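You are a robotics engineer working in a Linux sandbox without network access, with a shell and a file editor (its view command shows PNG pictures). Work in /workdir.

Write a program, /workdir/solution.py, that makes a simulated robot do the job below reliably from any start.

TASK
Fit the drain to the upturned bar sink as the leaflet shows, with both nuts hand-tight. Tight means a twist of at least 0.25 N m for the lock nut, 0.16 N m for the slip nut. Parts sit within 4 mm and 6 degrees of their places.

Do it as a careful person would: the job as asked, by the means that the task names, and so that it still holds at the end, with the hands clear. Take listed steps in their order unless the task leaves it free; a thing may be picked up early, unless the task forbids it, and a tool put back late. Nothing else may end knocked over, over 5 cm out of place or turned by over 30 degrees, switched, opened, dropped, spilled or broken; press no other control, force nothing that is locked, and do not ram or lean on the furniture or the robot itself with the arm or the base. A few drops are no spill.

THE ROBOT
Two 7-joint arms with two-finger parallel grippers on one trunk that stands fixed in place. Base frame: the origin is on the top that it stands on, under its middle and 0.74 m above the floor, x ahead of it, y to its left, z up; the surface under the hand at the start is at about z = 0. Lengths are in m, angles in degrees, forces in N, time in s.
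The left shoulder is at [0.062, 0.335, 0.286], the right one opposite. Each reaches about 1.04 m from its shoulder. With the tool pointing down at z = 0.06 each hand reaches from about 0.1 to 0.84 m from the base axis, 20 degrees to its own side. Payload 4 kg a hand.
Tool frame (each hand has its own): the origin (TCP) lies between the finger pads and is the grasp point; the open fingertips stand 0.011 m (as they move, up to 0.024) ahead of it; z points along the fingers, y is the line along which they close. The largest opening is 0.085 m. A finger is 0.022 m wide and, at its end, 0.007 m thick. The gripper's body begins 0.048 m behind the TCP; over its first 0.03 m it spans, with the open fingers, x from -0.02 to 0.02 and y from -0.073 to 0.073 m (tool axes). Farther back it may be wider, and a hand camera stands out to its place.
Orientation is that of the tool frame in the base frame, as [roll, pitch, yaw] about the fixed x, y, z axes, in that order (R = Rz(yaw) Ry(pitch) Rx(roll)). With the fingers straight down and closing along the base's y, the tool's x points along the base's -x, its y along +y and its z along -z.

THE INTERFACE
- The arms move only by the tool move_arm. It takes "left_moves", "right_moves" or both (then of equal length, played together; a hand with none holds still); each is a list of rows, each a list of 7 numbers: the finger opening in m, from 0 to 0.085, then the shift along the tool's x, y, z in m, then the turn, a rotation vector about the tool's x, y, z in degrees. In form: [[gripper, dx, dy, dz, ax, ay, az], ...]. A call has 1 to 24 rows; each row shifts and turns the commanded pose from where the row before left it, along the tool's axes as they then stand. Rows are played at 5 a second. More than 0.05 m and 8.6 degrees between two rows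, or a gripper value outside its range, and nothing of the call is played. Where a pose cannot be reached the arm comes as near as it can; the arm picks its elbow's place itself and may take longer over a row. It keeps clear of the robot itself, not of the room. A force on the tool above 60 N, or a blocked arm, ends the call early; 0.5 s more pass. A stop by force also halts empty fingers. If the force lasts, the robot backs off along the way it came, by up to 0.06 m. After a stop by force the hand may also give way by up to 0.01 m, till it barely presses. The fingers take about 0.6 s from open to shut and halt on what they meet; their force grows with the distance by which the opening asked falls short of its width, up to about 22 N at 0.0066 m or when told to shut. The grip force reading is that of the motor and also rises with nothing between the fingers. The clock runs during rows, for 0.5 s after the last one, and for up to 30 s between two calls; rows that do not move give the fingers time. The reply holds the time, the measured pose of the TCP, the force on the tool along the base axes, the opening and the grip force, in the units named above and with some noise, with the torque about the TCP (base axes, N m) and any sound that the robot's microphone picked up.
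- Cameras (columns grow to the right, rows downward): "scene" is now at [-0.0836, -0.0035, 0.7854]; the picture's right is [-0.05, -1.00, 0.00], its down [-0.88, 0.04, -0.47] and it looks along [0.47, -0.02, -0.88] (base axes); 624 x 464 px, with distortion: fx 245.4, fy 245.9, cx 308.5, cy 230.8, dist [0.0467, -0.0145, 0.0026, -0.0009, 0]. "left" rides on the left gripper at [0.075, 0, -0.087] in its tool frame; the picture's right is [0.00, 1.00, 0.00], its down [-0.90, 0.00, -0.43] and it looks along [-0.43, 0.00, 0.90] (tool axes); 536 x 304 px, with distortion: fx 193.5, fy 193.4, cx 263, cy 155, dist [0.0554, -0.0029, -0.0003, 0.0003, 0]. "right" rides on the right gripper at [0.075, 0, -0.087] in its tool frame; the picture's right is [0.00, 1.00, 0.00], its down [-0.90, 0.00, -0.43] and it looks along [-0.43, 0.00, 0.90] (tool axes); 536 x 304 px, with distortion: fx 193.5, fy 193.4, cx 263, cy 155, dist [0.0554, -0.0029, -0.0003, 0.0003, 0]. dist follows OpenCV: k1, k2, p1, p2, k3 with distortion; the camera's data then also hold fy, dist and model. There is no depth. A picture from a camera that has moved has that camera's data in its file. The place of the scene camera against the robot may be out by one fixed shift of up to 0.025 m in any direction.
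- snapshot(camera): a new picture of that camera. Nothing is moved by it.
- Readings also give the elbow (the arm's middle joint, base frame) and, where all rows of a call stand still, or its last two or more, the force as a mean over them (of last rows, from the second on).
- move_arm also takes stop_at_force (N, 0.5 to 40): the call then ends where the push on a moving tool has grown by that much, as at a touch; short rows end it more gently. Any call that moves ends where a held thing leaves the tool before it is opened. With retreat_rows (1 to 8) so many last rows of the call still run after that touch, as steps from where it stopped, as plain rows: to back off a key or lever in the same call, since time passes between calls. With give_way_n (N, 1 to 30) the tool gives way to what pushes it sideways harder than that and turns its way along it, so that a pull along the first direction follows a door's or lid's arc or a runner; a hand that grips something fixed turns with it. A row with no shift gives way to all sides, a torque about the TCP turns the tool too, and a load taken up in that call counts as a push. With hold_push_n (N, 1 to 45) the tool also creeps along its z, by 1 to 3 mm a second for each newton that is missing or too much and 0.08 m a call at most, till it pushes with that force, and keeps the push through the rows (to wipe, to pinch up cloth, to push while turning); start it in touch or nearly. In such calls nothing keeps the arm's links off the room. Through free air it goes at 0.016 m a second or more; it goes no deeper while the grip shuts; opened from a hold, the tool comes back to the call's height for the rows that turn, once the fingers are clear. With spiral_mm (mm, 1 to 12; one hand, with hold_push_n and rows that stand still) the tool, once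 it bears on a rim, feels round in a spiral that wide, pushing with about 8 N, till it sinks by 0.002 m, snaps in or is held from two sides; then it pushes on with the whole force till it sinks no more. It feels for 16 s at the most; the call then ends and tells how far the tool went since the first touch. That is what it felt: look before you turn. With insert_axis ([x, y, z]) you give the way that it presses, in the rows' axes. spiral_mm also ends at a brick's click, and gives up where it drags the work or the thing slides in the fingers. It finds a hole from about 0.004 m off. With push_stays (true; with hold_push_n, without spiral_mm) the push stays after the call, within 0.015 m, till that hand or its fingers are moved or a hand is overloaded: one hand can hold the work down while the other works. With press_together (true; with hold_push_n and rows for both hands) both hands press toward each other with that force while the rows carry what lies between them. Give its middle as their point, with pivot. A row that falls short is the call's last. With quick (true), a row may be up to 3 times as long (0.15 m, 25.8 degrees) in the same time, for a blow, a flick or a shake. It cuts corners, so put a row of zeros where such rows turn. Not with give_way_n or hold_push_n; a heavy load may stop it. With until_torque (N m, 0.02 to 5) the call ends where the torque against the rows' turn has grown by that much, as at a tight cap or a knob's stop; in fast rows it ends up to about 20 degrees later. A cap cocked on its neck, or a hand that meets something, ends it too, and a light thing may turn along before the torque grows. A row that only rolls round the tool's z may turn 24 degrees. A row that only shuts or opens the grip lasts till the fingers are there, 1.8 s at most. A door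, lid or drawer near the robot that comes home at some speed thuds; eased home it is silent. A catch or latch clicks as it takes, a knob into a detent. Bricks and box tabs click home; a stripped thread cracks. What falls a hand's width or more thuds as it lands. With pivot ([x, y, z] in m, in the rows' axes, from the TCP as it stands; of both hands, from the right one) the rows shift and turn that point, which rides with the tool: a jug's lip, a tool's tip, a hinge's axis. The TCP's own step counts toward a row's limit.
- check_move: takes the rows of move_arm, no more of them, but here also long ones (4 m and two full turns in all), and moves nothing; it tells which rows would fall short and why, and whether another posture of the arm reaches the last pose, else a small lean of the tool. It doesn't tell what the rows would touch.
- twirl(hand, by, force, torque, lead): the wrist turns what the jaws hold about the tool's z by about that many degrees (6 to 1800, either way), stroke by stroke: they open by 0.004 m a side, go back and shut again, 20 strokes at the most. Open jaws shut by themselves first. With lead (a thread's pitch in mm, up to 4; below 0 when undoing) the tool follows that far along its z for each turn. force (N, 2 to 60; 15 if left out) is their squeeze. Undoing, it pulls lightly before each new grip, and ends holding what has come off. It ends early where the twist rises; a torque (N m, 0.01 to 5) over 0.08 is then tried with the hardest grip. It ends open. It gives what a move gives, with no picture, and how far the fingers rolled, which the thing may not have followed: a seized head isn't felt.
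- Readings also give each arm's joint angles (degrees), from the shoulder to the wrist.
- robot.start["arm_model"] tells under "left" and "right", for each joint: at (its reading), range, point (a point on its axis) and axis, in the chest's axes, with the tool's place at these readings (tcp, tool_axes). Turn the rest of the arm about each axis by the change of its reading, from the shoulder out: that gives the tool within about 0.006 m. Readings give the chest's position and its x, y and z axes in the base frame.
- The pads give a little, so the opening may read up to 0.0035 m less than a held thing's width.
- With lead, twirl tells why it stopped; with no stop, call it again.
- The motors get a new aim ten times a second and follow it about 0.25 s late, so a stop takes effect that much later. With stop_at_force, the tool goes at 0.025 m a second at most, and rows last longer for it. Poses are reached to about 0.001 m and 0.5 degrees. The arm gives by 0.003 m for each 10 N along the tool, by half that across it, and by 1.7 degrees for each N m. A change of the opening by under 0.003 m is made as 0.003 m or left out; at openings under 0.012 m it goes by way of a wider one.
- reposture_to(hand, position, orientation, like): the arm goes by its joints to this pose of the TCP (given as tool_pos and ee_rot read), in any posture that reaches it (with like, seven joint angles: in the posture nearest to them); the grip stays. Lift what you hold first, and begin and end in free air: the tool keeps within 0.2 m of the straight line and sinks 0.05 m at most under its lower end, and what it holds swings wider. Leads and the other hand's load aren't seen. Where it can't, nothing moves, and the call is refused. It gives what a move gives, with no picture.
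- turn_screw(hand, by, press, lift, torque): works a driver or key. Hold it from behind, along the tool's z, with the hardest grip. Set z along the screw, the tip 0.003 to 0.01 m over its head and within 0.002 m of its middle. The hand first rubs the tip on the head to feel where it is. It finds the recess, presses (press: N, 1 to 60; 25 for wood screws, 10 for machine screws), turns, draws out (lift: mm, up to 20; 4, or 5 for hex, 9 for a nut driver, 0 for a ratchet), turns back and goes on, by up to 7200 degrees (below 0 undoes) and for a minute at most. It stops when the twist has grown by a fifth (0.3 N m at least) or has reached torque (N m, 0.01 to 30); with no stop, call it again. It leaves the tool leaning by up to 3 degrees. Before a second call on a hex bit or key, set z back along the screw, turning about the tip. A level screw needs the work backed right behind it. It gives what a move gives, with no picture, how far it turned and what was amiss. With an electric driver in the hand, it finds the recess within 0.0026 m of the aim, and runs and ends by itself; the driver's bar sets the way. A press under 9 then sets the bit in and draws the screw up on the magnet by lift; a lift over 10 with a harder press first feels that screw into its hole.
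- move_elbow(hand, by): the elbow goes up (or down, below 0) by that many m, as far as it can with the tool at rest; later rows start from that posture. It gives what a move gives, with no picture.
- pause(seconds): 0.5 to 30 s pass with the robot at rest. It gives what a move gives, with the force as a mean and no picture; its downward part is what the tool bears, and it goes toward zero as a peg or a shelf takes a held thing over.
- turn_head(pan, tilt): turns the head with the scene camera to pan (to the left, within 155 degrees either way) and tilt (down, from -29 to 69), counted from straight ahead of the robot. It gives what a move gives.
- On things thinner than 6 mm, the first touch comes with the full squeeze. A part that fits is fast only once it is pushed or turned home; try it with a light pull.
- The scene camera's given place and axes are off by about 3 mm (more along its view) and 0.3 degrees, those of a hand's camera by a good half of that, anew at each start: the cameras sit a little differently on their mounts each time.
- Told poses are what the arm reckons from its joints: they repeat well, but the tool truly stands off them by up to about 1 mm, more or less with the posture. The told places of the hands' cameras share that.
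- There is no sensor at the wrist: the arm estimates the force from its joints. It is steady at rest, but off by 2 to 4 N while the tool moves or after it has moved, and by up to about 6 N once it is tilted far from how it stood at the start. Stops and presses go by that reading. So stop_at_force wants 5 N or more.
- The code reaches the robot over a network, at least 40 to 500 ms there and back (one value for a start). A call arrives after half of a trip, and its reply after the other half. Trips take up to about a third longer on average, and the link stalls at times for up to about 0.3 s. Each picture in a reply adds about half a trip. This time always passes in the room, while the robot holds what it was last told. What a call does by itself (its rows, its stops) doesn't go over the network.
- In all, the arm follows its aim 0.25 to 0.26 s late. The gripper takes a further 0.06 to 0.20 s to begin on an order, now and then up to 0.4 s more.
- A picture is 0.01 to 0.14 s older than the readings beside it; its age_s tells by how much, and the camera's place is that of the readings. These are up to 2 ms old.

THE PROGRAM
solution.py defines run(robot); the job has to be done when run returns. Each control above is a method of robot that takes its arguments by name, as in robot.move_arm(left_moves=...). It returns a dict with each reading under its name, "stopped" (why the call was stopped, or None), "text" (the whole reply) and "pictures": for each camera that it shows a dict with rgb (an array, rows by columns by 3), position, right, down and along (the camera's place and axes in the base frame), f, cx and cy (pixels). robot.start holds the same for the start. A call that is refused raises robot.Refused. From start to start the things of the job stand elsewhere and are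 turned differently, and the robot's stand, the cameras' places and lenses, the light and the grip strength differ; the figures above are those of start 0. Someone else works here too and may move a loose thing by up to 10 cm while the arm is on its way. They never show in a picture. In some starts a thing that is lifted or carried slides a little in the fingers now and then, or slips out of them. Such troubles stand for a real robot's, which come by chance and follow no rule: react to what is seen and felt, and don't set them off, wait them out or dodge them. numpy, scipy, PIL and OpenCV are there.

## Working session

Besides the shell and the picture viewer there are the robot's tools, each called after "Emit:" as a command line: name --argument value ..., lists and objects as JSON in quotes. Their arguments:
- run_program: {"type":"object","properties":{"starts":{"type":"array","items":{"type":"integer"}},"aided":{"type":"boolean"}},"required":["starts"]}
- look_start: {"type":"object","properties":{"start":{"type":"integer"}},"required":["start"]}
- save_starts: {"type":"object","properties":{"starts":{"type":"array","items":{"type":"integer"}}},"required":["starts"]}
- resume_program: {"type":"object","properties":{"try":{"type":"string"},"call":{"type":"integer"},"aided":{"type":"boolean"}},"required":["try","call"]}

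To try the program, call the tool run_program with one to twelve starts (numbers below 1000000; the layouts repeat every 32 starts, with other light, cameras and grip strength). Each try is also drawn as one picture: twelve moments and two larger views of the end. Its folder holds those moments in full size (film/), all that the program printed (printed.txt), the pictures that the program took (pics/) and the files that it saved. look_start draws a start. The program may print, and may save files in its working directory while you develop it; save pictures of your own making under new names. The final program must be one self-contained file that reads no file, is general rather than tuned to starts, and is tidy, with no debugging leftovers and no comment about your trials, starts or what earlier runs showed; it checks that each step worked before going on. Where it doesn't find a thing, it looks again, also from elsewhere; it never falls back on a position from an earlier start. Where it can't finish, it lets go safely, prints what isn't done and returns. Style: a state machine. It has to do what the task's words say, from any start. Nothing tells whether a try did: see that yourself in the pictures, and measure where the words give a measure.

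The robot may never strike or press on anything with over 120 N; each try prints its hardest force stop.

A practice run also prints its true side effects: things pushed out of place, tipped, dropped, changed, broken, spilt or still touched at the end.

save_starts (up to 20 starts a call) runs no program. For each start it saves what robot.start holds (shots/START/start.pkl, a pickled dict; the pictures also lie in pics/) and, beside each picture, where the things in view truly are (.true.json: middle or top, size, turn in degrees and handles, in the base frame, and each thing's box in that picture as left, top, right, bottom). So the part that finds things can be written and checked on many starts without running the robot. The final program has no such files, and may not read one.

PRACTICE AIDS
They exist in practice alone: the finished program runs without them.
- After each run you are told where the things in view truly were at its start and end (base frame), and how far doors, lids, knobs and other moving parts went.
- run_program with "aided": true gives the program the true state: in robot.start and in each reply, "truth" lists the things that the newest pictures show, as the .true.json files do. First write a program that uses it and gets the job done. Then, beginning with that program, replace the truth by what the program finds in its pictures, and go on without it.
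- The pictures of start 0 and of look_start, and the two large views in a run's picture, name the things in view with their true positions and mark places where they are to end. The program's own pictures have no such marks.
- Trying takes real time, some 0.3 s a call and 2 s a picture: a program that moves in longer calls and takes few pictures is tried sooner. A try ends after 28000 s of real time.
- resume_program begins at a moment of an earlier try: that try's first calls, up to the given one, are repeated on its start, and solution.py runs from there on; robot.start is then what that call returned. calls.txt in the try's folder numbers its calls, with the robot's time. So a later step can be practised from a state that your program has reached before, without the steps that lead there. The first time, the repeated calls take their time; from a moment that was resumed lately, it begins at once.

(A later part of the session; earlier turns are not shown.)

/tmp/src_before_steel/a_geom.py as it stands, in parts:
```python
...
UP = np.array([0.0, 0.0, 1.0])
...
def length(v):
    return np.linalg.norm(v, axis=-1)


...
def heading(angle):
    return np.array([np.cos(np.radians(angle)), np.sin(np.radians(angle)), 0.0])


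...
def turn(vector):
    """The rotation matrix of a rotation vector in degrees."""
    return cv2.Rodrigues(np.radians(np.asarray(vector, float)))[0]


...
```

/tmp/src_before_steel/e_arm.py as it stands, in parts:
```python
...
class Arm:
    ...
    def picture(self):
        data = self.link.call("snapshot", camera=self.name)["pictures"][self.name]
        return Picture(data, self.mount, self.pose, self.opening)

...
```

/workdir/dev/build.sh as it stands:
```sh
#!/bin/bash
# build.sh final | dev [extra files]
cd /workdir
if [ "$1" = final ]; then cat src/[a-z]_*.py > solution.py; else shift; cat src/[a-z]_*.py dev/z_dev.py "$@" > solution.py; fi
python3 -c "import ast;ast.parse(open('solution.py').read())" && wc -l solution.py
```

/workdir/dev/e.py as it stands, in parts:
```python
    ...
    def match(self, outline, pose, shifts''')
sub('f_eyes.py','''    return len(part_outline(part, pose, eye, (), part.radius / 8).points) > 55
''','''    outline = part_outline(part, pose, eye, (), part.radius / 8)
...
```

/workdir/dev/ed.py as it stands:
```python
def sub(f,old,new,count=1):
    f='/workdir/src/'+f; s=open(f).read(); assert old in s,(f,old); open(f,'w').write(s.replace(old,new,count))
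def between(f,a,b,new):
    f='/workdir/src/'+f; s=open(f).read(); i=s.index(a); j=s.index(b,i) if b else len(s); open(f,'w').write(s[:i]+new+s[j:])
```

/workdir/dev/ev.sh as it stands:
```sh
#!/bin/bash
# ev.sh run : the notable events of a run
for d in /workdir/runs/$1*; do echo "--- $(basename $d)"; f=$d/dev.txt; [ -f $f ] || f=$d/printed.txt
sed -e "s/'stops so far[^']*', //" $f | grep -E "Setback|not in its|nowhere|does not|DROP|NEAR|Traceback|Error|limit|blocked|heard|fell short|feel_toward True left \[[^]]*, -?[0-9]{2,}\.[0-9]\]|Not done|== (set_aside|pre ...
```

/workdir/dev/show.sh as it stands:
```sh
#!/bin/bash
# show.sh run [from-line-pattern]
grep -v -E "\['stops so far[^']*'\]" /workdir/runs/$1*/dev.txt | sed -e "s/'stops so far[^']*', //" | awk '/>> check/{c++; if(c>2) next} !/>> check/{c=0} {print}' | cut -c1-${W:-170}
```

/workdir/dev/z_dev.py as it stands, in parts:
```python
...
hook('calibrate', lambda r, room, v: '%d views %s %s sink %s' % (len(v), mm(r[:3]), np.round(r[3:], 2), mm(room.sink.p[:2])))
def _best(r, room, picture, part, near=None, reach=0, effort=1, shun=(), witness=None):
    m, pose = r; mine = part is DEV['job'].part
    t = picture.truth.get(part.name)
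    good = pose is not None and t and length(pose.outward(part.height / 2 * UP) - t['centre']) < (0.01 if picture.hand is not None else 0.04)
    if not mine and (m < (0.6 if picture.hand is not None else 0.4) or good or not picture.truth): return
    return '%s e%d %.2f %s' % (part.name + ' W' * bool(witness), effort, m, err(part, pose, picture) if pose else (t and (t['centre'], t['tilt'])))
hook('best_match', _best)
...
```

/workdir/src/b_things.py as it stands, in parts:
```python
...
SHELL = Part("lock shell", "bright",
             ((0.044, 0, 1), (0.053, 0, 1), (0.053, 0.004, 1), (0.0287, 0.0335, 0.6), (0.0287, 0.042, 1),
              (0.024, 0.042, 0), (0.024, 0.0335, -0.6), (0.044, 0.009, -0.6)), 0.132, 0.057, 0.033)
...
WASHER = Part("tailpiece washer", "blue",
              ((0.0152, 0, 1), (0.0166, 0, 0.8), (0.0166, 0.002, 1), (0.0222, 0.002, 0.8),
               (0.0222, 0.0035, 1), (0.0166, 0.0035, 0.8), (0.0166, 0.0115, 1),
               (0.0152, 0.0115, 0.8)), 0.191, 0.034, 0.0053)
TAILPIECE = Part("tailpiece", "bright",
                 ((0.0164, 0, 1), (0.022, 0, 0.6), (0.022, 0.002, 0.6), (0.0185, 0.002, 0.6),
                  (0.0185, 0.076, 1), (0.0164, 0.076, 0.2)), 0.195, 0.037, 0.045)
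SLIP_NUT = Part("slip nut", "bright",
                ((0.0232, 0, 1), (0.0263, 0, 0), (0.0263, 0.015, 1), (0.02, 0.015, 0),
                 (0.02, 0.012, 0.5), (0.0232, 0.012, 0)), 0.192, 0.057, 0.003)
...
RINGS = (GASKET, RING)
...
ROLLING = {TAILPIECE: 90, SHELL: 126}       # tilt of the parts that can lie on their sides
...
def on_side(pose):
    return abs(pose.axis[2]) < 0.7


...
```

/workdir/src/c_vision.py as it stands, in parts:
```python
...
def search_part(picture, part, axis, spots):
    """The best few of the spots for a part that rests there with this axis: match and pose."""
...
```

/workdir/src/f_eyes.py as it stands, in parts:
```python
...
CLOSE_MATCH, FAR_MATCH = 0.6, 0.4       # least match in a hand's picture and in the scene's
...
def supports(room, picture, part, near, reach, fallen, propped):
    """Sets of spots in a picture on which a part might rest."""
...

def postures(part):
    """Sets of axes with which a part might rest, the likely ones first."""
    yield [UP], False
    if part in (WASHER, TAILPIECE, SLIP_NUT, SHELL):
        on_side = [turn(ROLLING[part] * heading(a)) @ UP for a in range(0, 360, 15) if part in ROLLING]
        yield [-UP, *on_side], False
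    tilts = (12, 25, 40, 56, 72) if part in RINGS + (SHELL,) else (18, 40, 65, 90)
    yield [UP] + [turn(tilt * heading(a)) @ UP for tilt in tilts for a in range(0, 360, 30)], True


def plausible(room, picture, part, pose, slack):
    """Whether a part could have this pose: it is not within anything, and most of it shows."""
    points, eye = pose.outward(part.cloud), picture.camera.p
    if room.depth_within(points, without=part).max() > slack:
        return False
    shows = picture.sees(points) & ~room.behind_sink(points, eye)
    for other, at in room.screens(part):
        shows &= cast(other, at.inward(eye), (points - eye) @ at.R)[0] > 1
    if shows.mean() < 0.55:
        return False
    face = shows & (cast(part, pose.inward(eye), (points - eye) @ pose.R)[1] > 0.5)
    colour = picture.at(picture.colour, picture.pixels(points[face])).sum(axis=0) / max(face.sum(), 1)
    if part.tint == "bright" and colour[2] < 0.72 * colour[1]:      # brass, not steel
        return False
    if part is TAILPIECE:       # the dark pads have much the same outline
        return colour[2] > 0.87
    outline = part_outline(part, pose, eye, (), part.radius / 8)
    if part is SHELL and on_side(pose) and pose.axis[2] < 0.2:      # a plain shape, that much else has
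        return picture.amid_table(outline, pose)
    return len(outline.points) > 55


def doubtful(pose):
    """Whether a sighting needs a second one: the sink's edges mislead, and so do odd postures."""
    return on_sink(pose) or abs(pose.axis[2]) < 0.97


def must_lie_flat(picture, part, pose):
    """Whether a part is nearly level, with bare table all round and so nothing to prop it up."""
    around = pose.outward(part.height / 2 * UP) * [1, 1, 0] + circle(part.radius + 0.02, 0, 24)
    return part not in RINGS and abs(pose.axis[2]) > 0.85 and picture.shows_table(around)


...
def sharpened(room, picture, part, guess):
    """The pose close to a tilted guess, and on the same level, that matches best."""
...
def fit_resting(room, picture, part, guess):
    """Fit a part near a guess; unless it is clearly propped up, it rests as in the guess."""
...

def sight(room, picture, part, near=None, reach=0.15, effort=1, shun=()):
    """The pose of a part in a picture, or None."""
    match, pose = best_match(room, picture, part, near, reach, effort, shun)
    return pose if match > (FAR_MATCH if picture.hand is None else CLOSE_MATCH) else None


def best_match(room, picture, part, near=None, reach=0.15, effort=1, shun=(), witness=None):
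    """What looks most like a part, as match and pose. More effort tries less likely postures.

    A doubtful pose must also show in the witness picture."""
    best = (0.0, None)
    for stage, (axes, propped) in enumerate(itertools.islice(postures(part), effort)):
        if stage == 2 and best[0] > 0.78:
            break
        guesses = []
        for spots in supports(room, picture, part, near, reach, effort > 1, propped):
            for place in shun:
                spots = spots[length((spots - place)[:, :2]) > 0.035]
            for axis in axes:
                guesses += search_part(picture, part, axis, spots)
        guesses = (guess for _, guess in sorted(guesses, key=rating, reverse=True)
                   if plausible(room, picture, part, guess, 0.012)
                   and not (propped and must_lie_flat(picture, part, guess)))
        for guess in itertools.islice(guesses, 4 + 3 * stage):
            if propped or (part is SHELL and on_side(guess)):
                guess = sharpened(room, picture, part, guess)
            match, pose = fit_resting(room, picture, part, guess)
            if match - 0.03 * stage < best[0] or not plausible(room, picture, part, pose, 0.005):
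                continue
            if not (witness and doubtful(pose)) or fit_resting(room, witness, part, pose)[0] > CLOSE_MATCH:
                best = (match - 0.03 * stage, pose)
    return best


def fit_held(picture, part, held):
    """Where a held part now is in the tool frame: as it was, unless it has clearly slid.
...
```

View /workdir/dev/m.png

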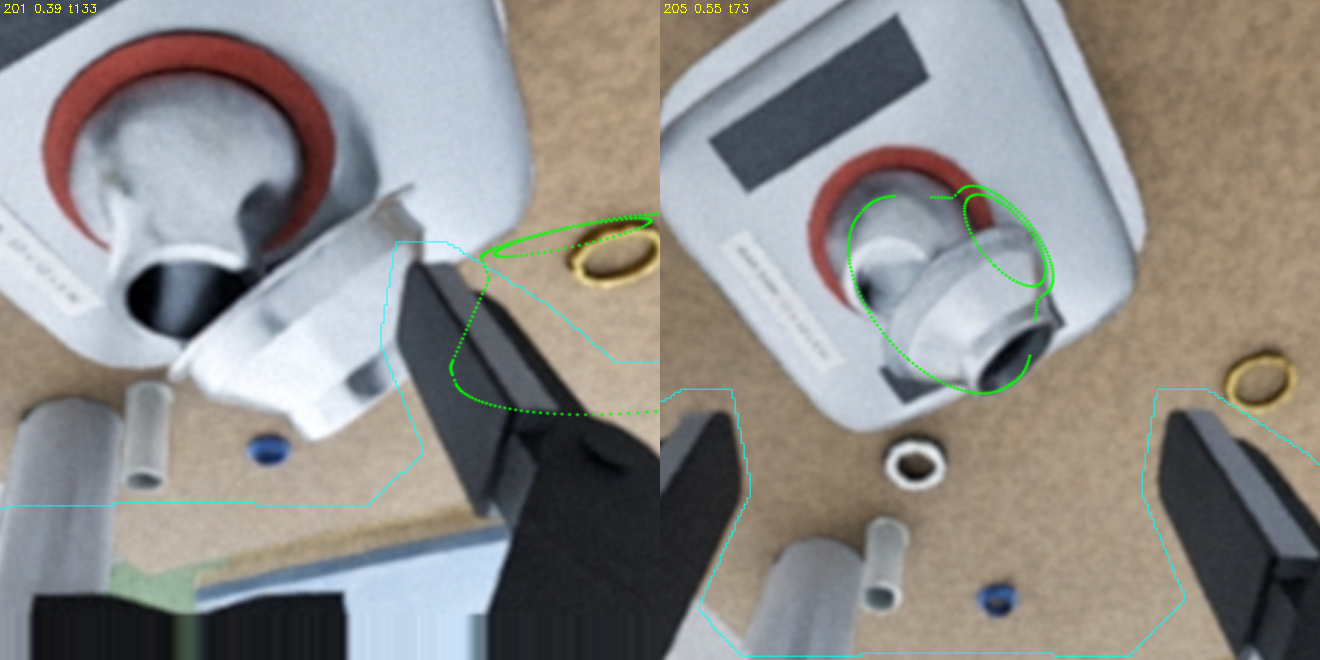

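```bash
cd /workdir/dev; export OMP_NUM_THREADS=1 OPENBLAS_NUM_THREADS=1; python3 - <<'E'
from ed import *
between('f_eyes.py','def postures(part):','def plausible(','''def postures(part):
    """Sets of axes with which a part might rest, and how unlikely each is: 2 is propped up."""
    yield [UP], 0
    if part in (WASHER, TAILPIECE, SLIP_NUT, SHELL):
        yield [-UP], 1
    if part in ROLLING:
        yield [turn(ROLLING[part] * heading(a)) @ UP for a in range(0, 360, 15)], 1
    for tilt in (0, 12, 25, 40, 56, 72) if part in RINGS + (SHELL,) else (0, 18, 40, 65, 90):
        yield [turn(tilt * heading(a)) @ UP for a in range(0, 360 if tilt else 1, 30)], 2


''')
sub('f_eyes.py','''    for stage, (axes, propped) in enumerate(itertools.islice(postures(part), effort)):
        if stage == 2 and best[0] > 0.78:
            break
        guesses = []
''','''    for axes, stage in postures(part):
        if stage >= effort or (stage == 2 and best[0] > 0.78):
            break
        guesses, propped = [], stage == 2
''')
sub('f_eyes.py','itertools.islice(guesses, 4 + 3 * stage)','itertools.islice(guesses, 4)')
E
sed -n '/^def best_match/,/^def fit_held/p' ../src/f_eyes.py; grep -n "effort\|, 3, shun" ../src/g_job.py
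```

```text
def best_match(room, picture, part, near=None, reach=0.15, effort=1, shun=(), witness=None):
    """What looks most like a part, as match and pose. More effort tries less likely postures.

    A doubtful pose must also show in the witness picture."""
    best = (0.0, None)
    for axes, stage in postures(part):
        if stage >= effort or (stage == 2 and best[0] > 0.78):
            break
        guesses, propped = [], stage == 2
        for spots in supports(room, picture, part, near, reach, effort > 1, propped):
            for place in shun:
                spots = spots[length((spots - place)[:, :2]) > 0.035]
            for axis in axes:
                guesses += search_part(picture, part, axis, spots)
        guesses = (guess for _, guess in sorted(guesses, key=rating, reverse=True)
                   if plausible(room, picture, part, guess, 0.012)
                   and not (propped and must_lie_flat(picture, part, guess)))
        for guess in itertools.islice(guesses, 4):
            if propped or (part is SHELL and on_side(guess)):
                guess = sharpened(room, picture, part, guess)
            match, pose = fit_resting(room, picture, part, guess)
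            if match - 0.03 * stage < best[0] or not plausible(room, picture, part, pose, 0.005):
                continue
            if not (witness and doubtful(pose)) or fit_resting(room, witness, part, pose)[0] > CLOSE_MATCH:
                best = (match - 0.03 * stage, pose)
    return best


def fit_held(picture, part, held):
248:            pose = sight(room, self.scene_picture(pan), part, effort=1 if pan is None else 2, shun=shun)
260:        return best_match(self.room, picture, self.part, near, reach, 3, shun, witness)
```

```bash
cd /workdir/dev; export OMP_NUM_THREADS=1 OPENBLAS_NUM_THREADS=1; python3 - <<'E'
from ed import *
sub('f_eyes.py','''    best = (0.0, None)
    for axes, stage in postures(part):
        if stage >= effort or (stage == 2 and best[0] > 0.78):''','''    best, sure = (0.0, None), False
    for axes, stage in postures(part):
        if stage >= effort or (stage == 2 and sure):''')
sub('f_eyes.py','''                best = (match - 0.03 * stage, pose)
''','''                best = (match - 0.03 * stage, pose)
        sure = not propped and best[0] > 0.78
''')
E
time python3 bodd.py d c
```

```text
025_start2 129 tailpiece washer 9 0.05 | 0.7 51.3 48 7.1 -> 0.7 51.3 48 11.3
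026_start2 163 rubber gasket 9 0.01 | 0.96 11.5 0 4.5 -> 0.96 11.5 0 0.3
026_start4 203 friction ring 11 0.01 | 0.95 2.9 8 5.0 -> 0.91 10.1 0 0.2
032_start11 80 rubber gasket 11 0.01 | 0.97 10.5 0 5.6 -> 0.97 10.5 0 0.2
032_start11 154 friction ring 73 0.05 | 0.0 None None 5.3 -> 0.0 None None 6.1
032_start11 158 friction ring 73 0.05 | 0.0 None None 2.5 -> 0.0 None None 2.8
032_start4 210 friction ring 9 0.01 | 0.9 11.5 0 2.8 -> 0.9 11.5 0 0.2
032_start4 222 friction ring 9 0.01 | 0.93 1.1 8 5.0 -> 0.87 11.4 0 0.2
032_start4 239 friction ring 9 0.01 | 0.73 13.6 0 4.0 -> 0.73 13.6 0 5.2
032_start4 609 friction ring 152 0.02 | 0.08 43.9 81 2.9 -> 0.36 141.9 34 3.5
037_start12 433 tailpiece 92 0.02 | 0.81 30.8 90 1.2 -> 0.81 30.8 90 1.2
038_start12 102 tailpiece 92 0.02 | 0.87 15.9 61 7.1 -> 0.87 15.9 61 8.1
038_start12 106 tailpiece 92 0.02 | 0.86 15.9 61 6.2 -> 0.86 15.9 61 7.4
038_start12 198 tailpiece 92 0.02 | 0.77 8.9 70 9.5 -> 0.82 11.6 59 11.0
040_start26 198 lock nut 180 0.13 | 0.81 4.1 10 3.2 -> 0.8 16.9 47 4.1
042_start29 180 tailpiece 92 0.02 | 0.53 50.1 56 12.6 -> 0.53 50.1 56 13.1
043_start1 146 friction ring 13 0.01 | 0.97 8.5 13 4.2 -> 0.97 8.5 13 0.2
043_start1 201 lock shell 44 0.18 | 0.39 96.2 133 9.4 -> 0.7 2.8 44 10.9
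043_start1 205 lock shell 44 0.18 | 0.55 53.4 73 5.9 -> 0.75 1.4 46 7.3
043_start2 80 rubber gasket 8 0.01 | 0.96 10.5 0 5.3 -> 0.96 10.5 0 0.6
043_start2 134 friction ring 10 0.01 | 0.98 8.6 10 5.0 -> 0.98 8.6 10 0.3
rubber gasket 18 ok 15 wrong 3 time 1.8 neg []
friction ring 28 ok 19 wrong 6 time 3.7 neg [0.0, 0.0, 0.0]
lock shell 3 ok 3 wrong 0 time 9.3 neg [0.59, 0.55, 0.52, 0.51, 0.5, 0.47]
lock nut 5 ok 4 wrong 1 time 1.1 neg [0.65, 0.62, 0.6, 0.57, 0.57, 0.56, 0.56, 0.55]
tailpiece washer 7 ok 6 wrong 1 time 2.0 neg [0.0, 0.0, 0.0, 0.0]
tailpiece 24 ok 19 wrong 4 time 4.3 neg [0.71, 0.68, 0.63]
slip nut 0 ok 0 wrong 0 time 0.0 neg [0.53, 0.5, 0.5]
real	4m16.763s
user	7m47.587s
sys	0m0.778s
```

```bash
cd /workdir/dev; export OMP_NUM_THREADS=1 OPENBLAS_NUM_THREADS=1; python3 - <<'E'
from ed import *
between('f_eyes.py','def sight(room','def fit_held(','''def sight(room, picture, part, near=None, reach=0.15, thorough=False, shun=()):
    """The pose of a part in a picture, or None."""
    match, pose = best_match(room, picture, part, near, reach, thorough, shun)
    return pose if match > (FAR_MATCH if picture.hand is None else CLOSE_MATCH) else None


def best_match(room, picture, part, near=None, reach=0.15, thorough=False, shun=(), witness=None):
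    """What looks most like a part, as match and pose. A thorough search tries odd postures too.

    A doubtful pose must also show in the witness picture."""
    best, sure = (0.0, None), False
    for axes, propped, handicap in itertools.islice(postures(part), None if thorough else 1):
        if propped and sure:
            break
        guesses = []
        for spots in supports(room, picture, part, near, reach, thorough, propped):
            for place in shun:
                spots = spots[length((spots - place)[:, :2]) > 0.035]
            for axis in axes:
                guesses += search_part(picture, part, axis, spots)
        guesses = (guess for _, guess in sorted(guesses, key=rating, reverse=True)
                   if plausible(room, picture, part, guess, 0.012)
                   and not (propped and must_lie_flat(picture, part, guess)))
        for guess in itertools.islice(guesses, 4):
            if propped or (part is SHELL and on_side(guess)):
                guess = sharpened(room, picture, part, guess)
            match, pose = fit_resting(room, picture, part, guess)
            if match - handicap < best[0] or not plausible(room, picture, part, pose, 0.005):
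                continue
            if not (witness and doubtful(pose)) or fit_resting(room, witness, part, pose)[0] > CLOSE_MATCH:
                best = (match - handicap, pose)
        sure = not propped and best[0] > (0.95 if part in RINGS else 0.78)
    return best


''')
between('f_eyes.py','def postures(part):','def plausible(','''def postures(part):
    """Sets of axes with which a part might rest, whether it is then propped up, and a handicap."""
    yield [UP], False, 0.0
    if part in (WASHER, TAILPIECE, SLIP_NUT, SHELL):
        yield [-UP], False, 0.03
    if part in ROLLING:
        yield [turn(ROLLING[part] * heading(a)) @ UP for a in range(0, 360, 15)], False, 0.03
    for tilt in (0, 12, 25, 40, 56, 72) if part in RINGS + (SHELL,) else (0, 18, 40, 65, 90):
        axes = [turn(tilt * heading(a)) @ UP for a in range(0, 360 if tilt else 1, 30)]
        yield axes, True, 0.03 if part in RINGS else 0.06


''')
sub('g_job.py','effort=1 if pan is None else 2, shun=shun','thorough=pan is not None, shun=shun')
sub('g_job.py','near, reach, 3, shun, witness)','near, reach, True, shun, witness)')
E
sed -i 's/reach=0, effort=1, shun/reach=0, thorough=False, shun/; s/bool(witness), effort, m/bool(witness), 1 + 2 * thorough, m/' z_dev.py
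time python3 bodd.py e c
```

```text
025_start2 129 tailpiece washer 9 0.05 | 0.7 51.3 48 7.1 -> 0.7 51.3 48 11.2
026_start2 163 rubber gasket 9 0.01 | 0.96 11.5 0 4.5 -> 0.96 11.5 0 0.3
032_start11 80 rubber gasket 11 0.01 | 0.97 10.5 0 5.6 -> 0.97 10.5 0 0.2
032_start11 154 friction ring 73 0.05 | 0.0 None None 5.3 -> 0.0 None None 5.5
032_start11 158 friction ring 73 0.05 | 0.0 None None 2.5 -> 0.0 None None 2.7
032_start4 210 friction ring 9 0.01 | 0.9 11.5 0 2.8 -> 0.9 11.5 0 4.1
032_start4 239 friction ring 9 0.01 | 0.73 13.6 0 4.0 -> 0.73 13.6 0 5.4
032_start4 609 friction ring 152 0.02 | 0.08 43.9 81 2.9 -> 0.39 141.9 34 3.6
037_start12 433 tailpiece 92 0.02 | 0.81 30.8 90 1.2 -> 0.81 30.8 90 1.1
038_start12 102 tailpiece 92 0.02 | 0.87 15.9 61 7.1 -> 0.87 15.9 61 7.8
038_start12 106 tailpiece 92 0.02 | 0.86 15.9 61 6.2 -> 0.86 15.9 61 6.9
038_start12 198 tailpiece 92 0.02 | 0.77 8.9 70 9.5 -> 0.82 11.6 59 10.3
040_start26 198 lock nut 180 0.13 | 0.81 4.1 10 3.2 -> 0.8 16.9 47 4.0
042_start29 180 tailpiece 92 0.02 | 0.53 50.1 56 12.6 -> 0.53 50.1 56 12.7
043_start1 146 friction ring 13 0.01 | 0.97 8.5 13 4.2 -> 0.97 8.5 13 0.3
043_start1 201 lock shell 44 0.18 | 0.39 96.2 133 9.4 -> 0.7 2.8 44 10.6
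043_start1 205 lock shell 44 0.18 | 0.55 53.4 73 5.9 -> 0.75 1.4 46 7.4
043_start2 80 rubber gasket 8 0.01 | 0.96 10.5 0 5.3 -> 0.96 10.5 0 0.3
043_start2 134 friction ring 10 0.01 | 0.98 8.6 10 5.0 -> 0.98 8.6 10 0.3
rubber gasket 18 ok 15 wrong 3 time 3.9 neg []
friction ring 28 ok 21 wrong 4 time 4.7 neg [0.0, 0.0, 0.0]
lock shell 3 ok 3 wrong 0 time 9.1 neg [0.59, 0.55, 0.52, 0.51, 0.5, 0.47]
lock nut 5 ok 4 wrong 1 time 1.0 neg [0.65, 0.62, 0.6, 0.57, 0.57, 0.56, 0.56, 0.55]
tailpiece washer 7 ok 6 wrong 1 time 1.9 neg [0.0, 0.0, 0.0, 0.0]
tailpiece 24 ok 19 wrong 4 time 4.1 neg [0.71, 0.68, 0.63]
slip nut 0 ok 0 wrong 0 time 0.0 neg [0.53, 0.5, 0.5]
real	4m46.877s
user	8m55.417s
sys	0m0.675s
```

```bash
cd /workdir; awk 'length>110 {print FILENAME": "FNR}' src/*; dev/build.sh dev
```

```text
src/g_job.py: 163
2125 solution.py
```

Emit:
run_program --starts '[26,28,29,32,36,37]' --aided true

```text
start 26: the program ran to its end; ended at 850 s after 470 calls; force stops 0; side effects: none; picture: runs/046_start26/film.png
truly, at the start (base frame, m): rubber gasket middle [0.255, 0.373, 0.02], turned -98.0 degrees; friction ring middle [0.236, 0.238, 0.019], turned -98.0 degrees; lock shell middle [0.319, -0.303, 0.021], turned -64.0 degrees; tailpiece washer middle [0.203, -0.415, 0.006], turned -81.0 degrees; flanged tailpiece middle [0.125, -0.24, 0.038], turned 65.0 degrees; lock nut middle [0.555, -0.257, 0.005], turned 168.0 degrees; slip nut middle [0.393, -0.482, 0.008], turned -133.0 degrees; bar sink middle [0.36, -0.03, 0.097], turned -90.0 degrees; sink clip carton middle [0.68, -0.51, 0.04], turned -97.0 degrees
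truly, at the end (base frame, m): rubber gasket middle [0.357, -0.03, 0.129], turned -35.0 degrees; friction ring middle [0.358, -0.03, 0.131], turned -96.0 degrees; lock shell middle [0.358, -0.029, 0.153], turned -67.0 degrees; tailpiece washer middle [0.358, -0.029, 0.196], turned -90.0 degrees; flanged tailpiece middle [0.358, -0.029, 0.233], turned 57.0 degrees; lock nut middle [0.358, -0.029, 0.178], turned 151.0 degrees; slip nut middle [0.358, -0.029, 0.193], turned -127.0 degrees; drain leaflet middle [0.471, 0.384, 0.133], turned -89.0 degrees; seal rest middle [0.246, 0.306, 0.009], turned -98.0 degrees
Setback: the rubber gasket slipped out of the jaws.
Setback: the right hand has no way to where it is needed.
The drain is fitted and both nuts are tight.

start 28: the program ran to its end; ended at 1056 s after 554 calls; force stops 0; side effects: none; picture: runs/046_start28/film.png
truly, at the start (base frame, m): rubber gasket middle [0.332, 0.371, 0.02], turned -112.0 degrees; friction ring middle [0.281, 0.244, 0.019], turned -112.0 degrees; lock shell middle [0.233, -0.372, 0.021], turned -74.0 degrees; tailpiece washer middle [0.449, -0.248, 0.006], turned -120.0 degrees; flanged tailpiece middle [0.473, -0.337, 0.038], turned 36.0 degrees; lock nut middle [0.298, -0.521, 0.005], turned 21.0 degrees; slip nut middle [0.41, -0.465, 0.008], turned 84.0 degrees; bar sink middle [0.36, -0.03, 0.097], turned -90.0 degrees; sink clip carton middle [0.68, -0.51, 0.04], turned -97.0 degrees
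truly, at the end (base frame, m): rubber gasket middle [0.36, -0.031, 0.129], turned -104.0 degrees; friction ring middle [0.36, -0.031, 0.131], turned -118.0 degrees; lock shell middle [0.359, -0.031, 0.153], turned -79.0 degrees; flanged tailpiece middle [0.359, -0.031, 0.233], turned 87.0 degrees; lock nut middle [0.359, -0.031, 0.178], turned -7.0 degrees; slip nut middle [0.359, -0.031, 0.193], turned 114.0 degrees; drain leaflet middle [0.53, 0.369, 0.133], turned -91.0 degrees; seal rest middle [0.306, 0.308, 0.009], turned -112.0 degrees
Setback: the tailpiece slipped out of the jaws.
The tailpiece is not in its place.
Setback: neither hand can get to where it is needed.
The tailpiece is not in its place.
The drain is fitted and both nuts are tight.

start 29: the program ran to its end; ended at 902 s after 461 calls; force stops 0; side effects: none; picture: runs/046_start29/film.png
truly, at the start (base frame, m): rubber gasket middle [0.313, 0.391, 0.02], turned -119.0 degrees; friction ring middle [0.247, 0.273, 0.019], turned -119.0 degrees; lock shell middle [0.229, -0.286, 0.021], turned -101.0 degrees; tailpiece washer middle [0.43, -0.45, 0.006], turned -74.0 degrees; flanged tailpiece middle [0.401, -0.311, 0.038], turned -8.0 degrees; lock nut middle [0.519, -0.282, 0.005], turned -59.0 degrees; slip nut middle [0.287, -0.42, 0.008], turned 66.0 degrees; bar sink middle [0.36, -0.03, 0.097], turned -90.0 degrees
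truly, at the end (base frame, m): rubber gasket middle [0.363, -0.029, 0.129], turned -131.0 degrees; friction ring middle [0.361, -0.028, 0.131], turned -116.0 degrees; lock shell middle [0.362, -0.028, 0.153], turned -109.0 degrees; tailpiece washer middle [0.362, -0.028, 0.196], turned -51.0 degrees; flanged tailpiece middle [0.362, -0.028, 0.233], turned -9.0 degrees; lock nut middle [0.362, -0.028, 0.178], turned -36.0 degrees; slip nut middle [0.362, -0.028, 0.193], turned 63.0 degrees; seal rest middle [0.28, 0.332, 0.009], turned -119.0 degrees; drain leaflet middle [0.629, 0.364, 0.133], turned -82.0 degrees
Setback: the tailpiece washer slipped out of the jaws.
The tailpiece washer is not in its place.
The drain is fitted and both nuts are tight.

start 32: the program ran to its end; ended at 796 s after 458 calls; force stops 0; side effects: none; picture: runs/046_start32/film.png
truly, at the start (base frame, m): rubber gasket middle [0.282, 0.371, 0.02], turned -98.0 degrees; friction ring middle [0.263, 0.237, 0.019], turned -98.0 degrees; lock shell middle [0.301, -0.322, 0.021], turned -14.0 degrees; tailpiece washer middle [0.188, -0.421, 0.006], turned -9.0 degrees; flanged tailpiece middle [0.102, -0.212, 0.038], turned -66.0 degrees; lock nut middle [0.64, -0.148, 0.005], turned 97.0 degrees; slip nut middle [0.558, -0.33, 0.008], turned 98.0 degrees; bar sink middle [0.36, -0.03, 0.097], turned -90.0 degrees
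truly, at the end (base frame, m): rubber gasket middle [0.367, -0.055, 0.129], turned -149.0 degrees; friction ring middle [0.367, -0.054, 0.131], turned -100.0 degrees; lock shell middle [0.366, -0.055, 0.153], turned -21.0 degrees; tailpiece washer middle [0.366, -0.055, 0.196], turned -10.0 degrees; flanged tailpiece middle [0.366, -0.056, 0.233], turned -63.0 degrees; lock nut middle [0.366, -0.055, 0.178], turned 69.0 degrees; slip nut middle [0.366, -0.055, 0.193], turned 94.0 degrees; drain leaflet middle [0.484, 0.365, 0.133], turned -87.0 degrees; seal rest middle [0.271, 0.304, 0.009], turned -98.0 degrees
Setback: the right arm was stopped: the arm fell short.
Setback: neither hand can get to where it is needed.
The drain is fitted and both nuts are tight.

start 36: the program ran to its end; ended at 1221 s after 568 calls; force stops 0; side effects: none; picture: runs/046_start36/film.png
truly, at the start (base frame, m): rubber gasket middle [0.346, 0.305, 0.02], turned -106.0 degrees; friction ring middle [0.309, 0.174, 0.019], turned -106.0 degrees; lock shell middle [0.346, -0.557, 0.021], turned 28.0 degrees; tailpiece washer middle [0.368, -0.291, 0.006], turned -168.0 degrees; flanged tailpiece middle [0.569, -0.213, 0.038], turned 141.0 degrees; slip nut middle [0.197, -0.344, 0.008], turned -124.0 degrees; bar sink middle [0.31, -0.08, 0.097], turned -90.0 degrees; seal rest middle [0.328, 0.239, 0.009], turned -106.0 degrees; sink clip carton middle [0.63, -0.56, 0.04], turned -97.0 degrees
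truly, at the end (base frame, m): rubber gasket middle [0.308, -0.081, 0.129], turned -100.0 degrees; friction ring middle [0.309, -0.081, 0.131], turned -105.0 degrees; lock shell middle [0.309, -0.081, 0.153], turned 26.0 degrees; flanged tailpiece middle [0.309, -0.081, 0.233], turned 166.0 degrees; lock nut middle [0.309, -0.081, 0.178], turned -62.0 degrees; slip nut middle [0.309, -0.081, 0.193], turned -125.0 degrees; drain leaflet middle [0.611, 0.239, 0.133], turned -87.0 degrees; seal rest middle [0.327, 0.239, 0.009], turned -106.0 degrees
The drain is fitted and both nuts are tight.

start 37: the program ran to its end; ended at 827 s after 425 calls; force stops 0; side effects: none; picture: runs/046_start37/film.png
truly, at the start (base frame, m): rubber gasket middle [0.148, 0.147, 0.02], turned -73.0 degrees; friction ring middle [0.189, 0.017, 0.019], turned -73.0 degrees; lock shell middle [0.396, -0.507, 0.021], turned -4.0 degrees; tailpiece washer middle [0.284, -0.437, 0.006], turned -130.0 degrees; flanged tailpiece middle [0.499, -0.572, 0.038], turned -150.0 degrees; lock nut middle [0.353, -0.626, 0.005], turned -29.0 degrees; slip nut middle [0.163, -0.617, 0.008], turned 100.0 degrees; drain leaflet middle [0.561, 0.157, 0.133], turned -94.0 degrees; bar sink middle [0.36, -0.23, 0.097], turned -90.0 degrees
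truly, at the end (base frame, m): rubber gasket middle [0.36, -0.228, 0.129], turned -78.0 degrees; friction ring middle [0.359, -0.228, 0.131], turned 6.0 degrees; lock shell middle [0.359, -0.228, 0.153], turned -8.0 degrees; flanged tailpiece middle [0.359, -0.228, 0.233], turned -158.0 degrees; lock nut middle [0.359, -0.228, 0.178], turned -45.0 degrees; slip nut middle [0.359, -0.228, 0.193], turned 105.0 degrees; drain leaflet middle [0.561, 0.157, 0.133], turned -94.0 degrees
Setback: the lock shell slipped out of the jaws.
The drain is fitted and both nuts are tight.
```

```bash
cd /workdir; dev/ev.sh 046; grep -n "Setback" runs/046_start32/dev.txt
```

```text
--- 046_start26
Setback: the rubber gasket slipped out of the jaws.
     >> 63 move_arm ['heard: thud']
Setback: the right hand has no way to where it is needed.
    357 right feel_toward True left [-0.6, -0.3, -51.4] F [-0.2, 0.1, 0.7] foot 0.2586
--- 046_start28
Setback: the tailpiece slipped out of the jaws.
== set_aside [tailpiece] call 322 t=614
The tailpiece is not in its place.
Setback: neither hand can get to where it is needed.
The tailpiece is not in its place.
    432 right feel_toward True left [-0.3, -0.2, -48.0] F [-0.2, -1.5, 0.5] foot 0.2551
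    436 right feel_toward True left [0.1, -0.2, -48.2] F [1.8, 0.2, -0.5] foot 0.2553
--- 046_start29
Setback: the tailpiece washer slipped out of the jaws.
The tailpiece washer is not in its place.
    339 right feel_toward True left [0.0, -0.1, -46.8] F [1.0, 0.2, -3.4] foot 0.2547
--- 046_start32
Setback: the right arm was stopped: the arm fell short.
Setback: neither hand can get to where it is needed.
--- 046_start36
--- 046_start37
Setback: the lock shell slipped out of the jaws.
205:Setback: the right arm was stopped: the arm fell short.
211:Setback: neither hand can get to where it is needed.
```

```bash
cd /workdir; W=170 dev/show.sh 046_start32 | head -120
```

```text
== survey [rubber gasket] call 0 t=0
    1 locate_sink True [372.8, -13.7] yaw 90.2 err [12.8, 16.3]
    7 right travel [ 0.277 -0.455  0.38 ] yaw -30 lean 0 q [-14, -9, 14, 101, 2, 88, -3]
    13 left travel [0.301 0.395 0.38 ] yaw 15 lean 0 q [-13, -9, 2, 101, 0, 88, 0]
    14 best_match rubber gasket e1 0.97 at [292.0, 394.1, 18.0] tilt 0 err [10.0, 23.1, -0.5] (true tilt 0)
    14 best_match rubber gasket e1 0.98 at [292.0, 394.3, 18.0] tilt 0 err [10.0, 23.3, -0.5] (true tilt 0)
== find [rubber gasket] call 14 t=25
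    19 left travel [0.382 0.014 0.256] yaw -108 lean 25 q [23, 19, -6, 100, -26, 60, 92]
    20 locate_sink True [361.9, -33.2] yaw 90.1 err [1.9, -3.2]
    23 left travel [ 0.351 -0.006  0.256] yaw -68 lean 25 q [40, 8, -2, 114, -18, 36, 38]
    24 locate_sink True [362.9, -31.1] yaw 90.1 err [2.9, -1.1]
    28 left travel [ 0.387 -0.016  0.257] yaw 32 lean 0 q [50, 25, 6, 84, -3, 72, -76]
    29 locate_sink True [359.6, -27.8] yaw 90.0 err [-0.4, 2.2]
    29 calibrate 3 views [2.1, 1.5, -0.3] [0.01 0.15 0.  ] sink [359.7, -30.9]
    35 left travel [0.267 0.438 0.175] yaw 120 lean 0 q [-11, 1, 18, 134, -1, 45, -91]
    36 best_match rubber gasket e3 0.97 at [281.1, 370.2, 18.0] tilt 0 err [-0.9, -0.8, -0.5] (true tilt 0)
== fetch [rubber gasket] call 36 t=60
== pick [rubber gasket] call 36 t=60
    41 left travel [0.247 0.417 0.113] yaw 70 lean -24 q [-34, 23, 11, 130, -18, 52, -11]
    42 again 0.95 at [281.7, 370.1, 18.0] tilt 0 err [-0.3, -0.9, -0.5] (true tilt 0)
    44 left feel_toward False left [-0.1, 0.3, -0.4] F [0.3, 0.6, -1.5]
    45 left feel_toward False left [0.1, 0.1, -0.1] F [-1.2, -0.5, -0.6]
    46 again 0.94 at [281.7, 369.6, 18.0] tilt 0 err [-0.3, -1.4, -0.5] (true tilt 0)
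    47 left grasp opening 0.0115 force 26.0 held [6.6, 48.5, 19.2] slant -24
== place [rubber gasket] call 49 t=82
    54 left travel [0.337 0.012 0.238] yaw 30 lean -24 q [20, 27, -19, 91, -14, 73, -63]
    55 fit_held SLIDE [-5.6, 0.8, 1.9] 0.0  at [355.1, -34.2, 218.8] tilt 0 err [0.1, -1.2, 0.3] (true tilt 0)
    55 locate_sink True [359.9, -30.7] yaw 90.2 err [-0.1, -0.7]
    57 left feel_toward False left [0.1, -0.2, -0.6] F [0.3, -0.2, -0.7] foot 0.1662
== check [rubber gasket] call 59 t=101
    62 left travel [ 0.412 -0.001  0.223] yaw 30 lean -22 q [22, 36, -16, 78, -11, 77, -62]
    63 locate_sink True [360.5, -30.9] yaw 90.1 err [0.5, -0.9]
    63 fit_seated rubber gasket [0.0, 0.0, 0.0] tilt 0 true [0.361, -0.031, 0.129] [0.127, 0.13] tilt 0 yaw -144.0
== find [friction ring] call 63 t=103
    68 left travel [0.274 0.187 0.175] yaw -75 lean 0 q [29, 5, -5, 130, 0, 45, 41]
    69 best_match friction ring e3 0.77 at [261.6, 236.9, 15.3] tilt 0 err [-0.4, -0.1, -2.7] (true tilt 0)
== fetch [friction ring] call 69 t=113
== pick [friction ring] call 69 t=113
    75 left travel [0.104 0.494 0.38 ] yaw 75 lean 0 q [-54, -21, 12, 109, 4, 92, -9]
    79 right travel [ 0.384 -0.047  0.257] yaw -35 lean 0 q [31, 20, -14, 92, 5, 68, -81]
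    80 locate_sink True [361.2, -30.9] yaw 89.9 err [1.2, -0.9]
    84 right travel [ 0.335 -0.043  0.256] yaw 25 lean 25 q [47, 2, -9, 120, 22, 38, -46]
    85 locate_sink True [359.7, -28.7] yaw 90.0 err [-0.3, 1.3]
    89 right travel [ 0.343 -0.005  0.257] yaw 125 lean 0 q [44, 20, -6, 92, 2, 68, 74]
    90 locate_sink True [356.0, -29.6] yaw 89.9 err [-4.0, 0.4]
    90 calibrate 3 views [0.8, 2.2, 0.8] [0.03 0.12 0.06] sink [358.4, -30.8]
    94 right travel [0.305 0.212 0.115] yaw 70 lean 8 q [66, 43, 2, 80, -2, 49, 6]
    95 again 0.98 at [259.3, 235.3, 15.3] tilt 0 err [-2.7, -1.7, -2.7] (true tilt 0)
    97 right feel_toward False left [-0.9, 0.1, 0.2] F [-0.1, 0.6, 1.3]
    98 right feel_toward False left [-0.1, -0.2, -0.2] F [-1.0, 0.8, 2.9]
    99 again 0.89 at [259.2, 234.7, 15.3] tilt 0 err [-2.8, -2.3, -2.7] (true tilt 0)
    100 right grasp opening 0.0112 force 25.8 held [-4.4, -48.5, 17.9] slant 8
== place [friction ring] call 102 t=171
    106 right travel [ 0.406 -0.042  0.236] yaw 75 lean 8 q [39, 19, 4, 98, -7, 57, 43]
    107 fit_held SLIDE [2.6, 0.5, -1.4] 0.6  at [360.3, -27.4, 219.0] tilt 1 err [-1.7, -1.4, -1.0] (true tilt 0)
    107 locate_sink True [358.2, -30.7] yaw 89.9 err [-1.8, -0.7]
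    110 right feel_toward False left [0.5, -0.4, -0.3] F [0.3, 0.4, 3.1] foot 0.1683
== check [friction ring] call 112 t=187
    115 left travel [0.237 0.507 0.38 ] yaw 45 lean 0 q [-42, -9, 3, 101, 0, 88, 0]
    118 right travel [0.347 0.01  0.235] yaw 105 lean -12 q [56, 28, 0, 85, 10, 75, 46]
    119 locate_sink True [358.5, -30.9] yaw 89.9 err [-1.5, -0.9]
    119 fit_seated friction ring [0.0, 0.0, 0.0] tilt 0 true [0.361, -0.03, 0.131] [0.13, 0.132] tilt 0 yaw -94.0
== find [lock shell] call 119 t=193
    122 right travel [ 0.313 -0.26   0.175] yaw 90 lean 0 q [21, 5, 7, 129, -1, 46, 77]
    123 best_match lock shell e3 0.89 at [299.0, -322.5, -0.0] tilt 0 err [-2.0, -0.5, -0.0] (true tilt 0)
== fetch [lock shell] call 123 t=197
== pick [lock shell] call 123 t=197
    127 right travel [ 0.319 -0.311  0.127] yaw 30 lean -16 q [16, 21, 8, 123, 3, 51, 19]
    128 again 0.93 at [299.5, -322.4, 0.0] tilt 0 err [-1.5, -0.4, 0.0] (true tilt 0)
    130 right feel_toward False left [-0.4, 0.3, 0.1] F [-2.5, 1.2, 1.1]
    132 again 0.92 at [299.5, -322.6, -0.0] tilt 0 err [-1.5, -0.6, -0.0] (true tilt 0)
    133 right grasp opening 0.0580 force 26.1 held [12.3, 0.0, 53.7] slant -16
== place [lock shell] call 135 t=215
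    139 right travel [ 0.361 -0.029  0.273] yaw 30 lean -16 q [41, 29, -2, 76, -3, 90, -12]
    140 fit_held kept at [358.1, -31.0, 218.1] tilt 0 err [-1.8, -0.1, 0.1] (true tilt 0)
    140 locate_sink True [358.0, -30.7] yaw 90.0 err [-2.0, -0.7]
    143 right feel_toward False left [-0.0, -0.0, -3.8] F [-2.4, -0.6, 5.9] foot 0.1318
== check [lock shell] call 145 t=231
    148 right travel [ 0.395 -0.009  0.237] yaw 30 lean -12 q [41, 33, -2, 76, -2, 83, -12]
    149 locate_sink True [358.5, -30.5] yaw 89.9 err [-1.5, -0.5]
    149 fit_seated lock shell [0.0, 0.0, 0.0] tilt 0 true [0.36, -0.03, 0.153] [0.132, 0.174] tilt 0 yaw -14.0
== find [lock nut] call 149 t=233
    152 right travel [ 0.675 -0.125  0.181] yaw 30 lean 10 q [17, 45, -1, 63, -1, 62, 13]
    153 best_match lock nut e3 0.89 at [639.0, -147.3, 0.0] tilt 0 err [-1.0, 0.7, -0.5] (true tilt 0)
== fetch [lock nut] call 153 t=237
== pick [lock nut] call 153 t=237
    156 right travel [ 0.639 -0.147  0.096] yaw 30 lean -0 q [17, 51, 0, 66, 0, 63, 13]
    157 again 0.93 at [638.4, -148.4, -0.0] tilt 0 err [-1.6, -0.4, -0.5] (true tilt 0)
    160 right feel_toward False left [-0.3, 0.4, -0.7] F [-2.2, 1.4, 0.3]
    163 again 0.02 at [637.9, -149.0, -0.0] tilt 0 err [-12.1, -58.0, 0.5] (true tilt 0)
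    163 best_match lock nut W e3 0.79 at [649.0, -91.6, -0.0] tilt 0 err [-1.0, -0.6, 0.5] (true tilt 0)
== pick [lock nut] call 164 t=251
    167 right travel [ 0.649 -0.092  0.096] yaw 30 lean 0 q [22, 55, 0, 57, 0, 68, 8]
    168 again 0.90 at [648.2, -91.7, 0.0] tilt 0 err [-1.8, -0.7, -0.5] (true tilt 0)
    170 right feel_toward False left [0.1, -0.0, 0.8] F [0.8, 0.6, 1.2]
    172 again 0.83 at [648.5, -91.7, -0.0] tilt 0 err [-1.5, -0.7, -0.5] (true tilt 0)
    173 right grasp opening 0.0580 force 26.0 held [0.2, 0.0, 20.9] slant -0
== place [lock nut] call 175 t=263
    178 right travel [ 0.358 -0.03   0.239] yaw 30 lean -0 q [44, 20, -2, 95, 1, 65, -16]
    179 fit_held kept at [358.9, -28.9, 218.1] tilt 0 err [-2.1, -0.9, -0.4] (true tilt 0)
    179 locate_sink True [358.1, -30.7] yaw 89.9 err [-1.9, -0.7]
     >> 182 move_arm ['stopped in row 8 (right hand): the force on the tool changed by as much as was asked; the commanded pose now l']
    182 right feel_toward True left [0.6, 0.1, -3.9] F [0.4, 0.3, 1.2] foot 0.1829
== check [lock nut] call 184 t=275
    187 right travel [ 0.395 -0.009  0.288] yaw 30 lean -12 q [40, 31, -2, 69, -2, 91, -12]
    188 locate_sink True [358.4, -30.5] yaw 89.9 err [-1.6, -0.5]
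    188 fit_seated lock nut [0.0, 0.0, 0.0] tilt 0 true [0.36, -0.03, 0.187] [0.183, 0.192] tilt 0 yaw 96.0
== tighten_lock_nut [lock nut] call 188 t=277
    191 right travel [ 0.358 -0.03   0.245] yaw 45 lean 0 q [41, 19, -6, 95, 2, 66, -2]
    192 locate_sink True [358.4, -30.8] yaw 89.9 err [-1.6, -0.8]
    194 right feel_toward False left [0.0, 0.2, -0.0] F [-2.0, 0.5, 2.2]
     >> 195 twirl ['fingers rolled: 360.0', 'strokes: 3']
    197 locate_sink True [358.3, -30.9] yaw 89.9 err [-1.7, -0.9]
    199 right feel_toward False left [0.0, 0.2, 0.3] F [-1.5, -2.0, -1.9]
     >> 200 twirl ['fingers rolled: 360.0', 'strokes: 3']
    202 locate_sink True [358.3, -31.1] yaw 89.9 err [-1.7, -1.1]
    204 right feel_toward False left [0.2, 0.2, 0.6] F [-1.8, 1.5, 0.9]
     >> 205 twirl ['fingers rolled: 360.0', 'strokes: 3']
    207 locate_sink True [358.2, -30.6] yaw 89.9 err [-1.8, -0.6]
    209 right feel_toward False left [-0.0, 0.6, -0.2] F [1.1, 2.1, 3.1]
```

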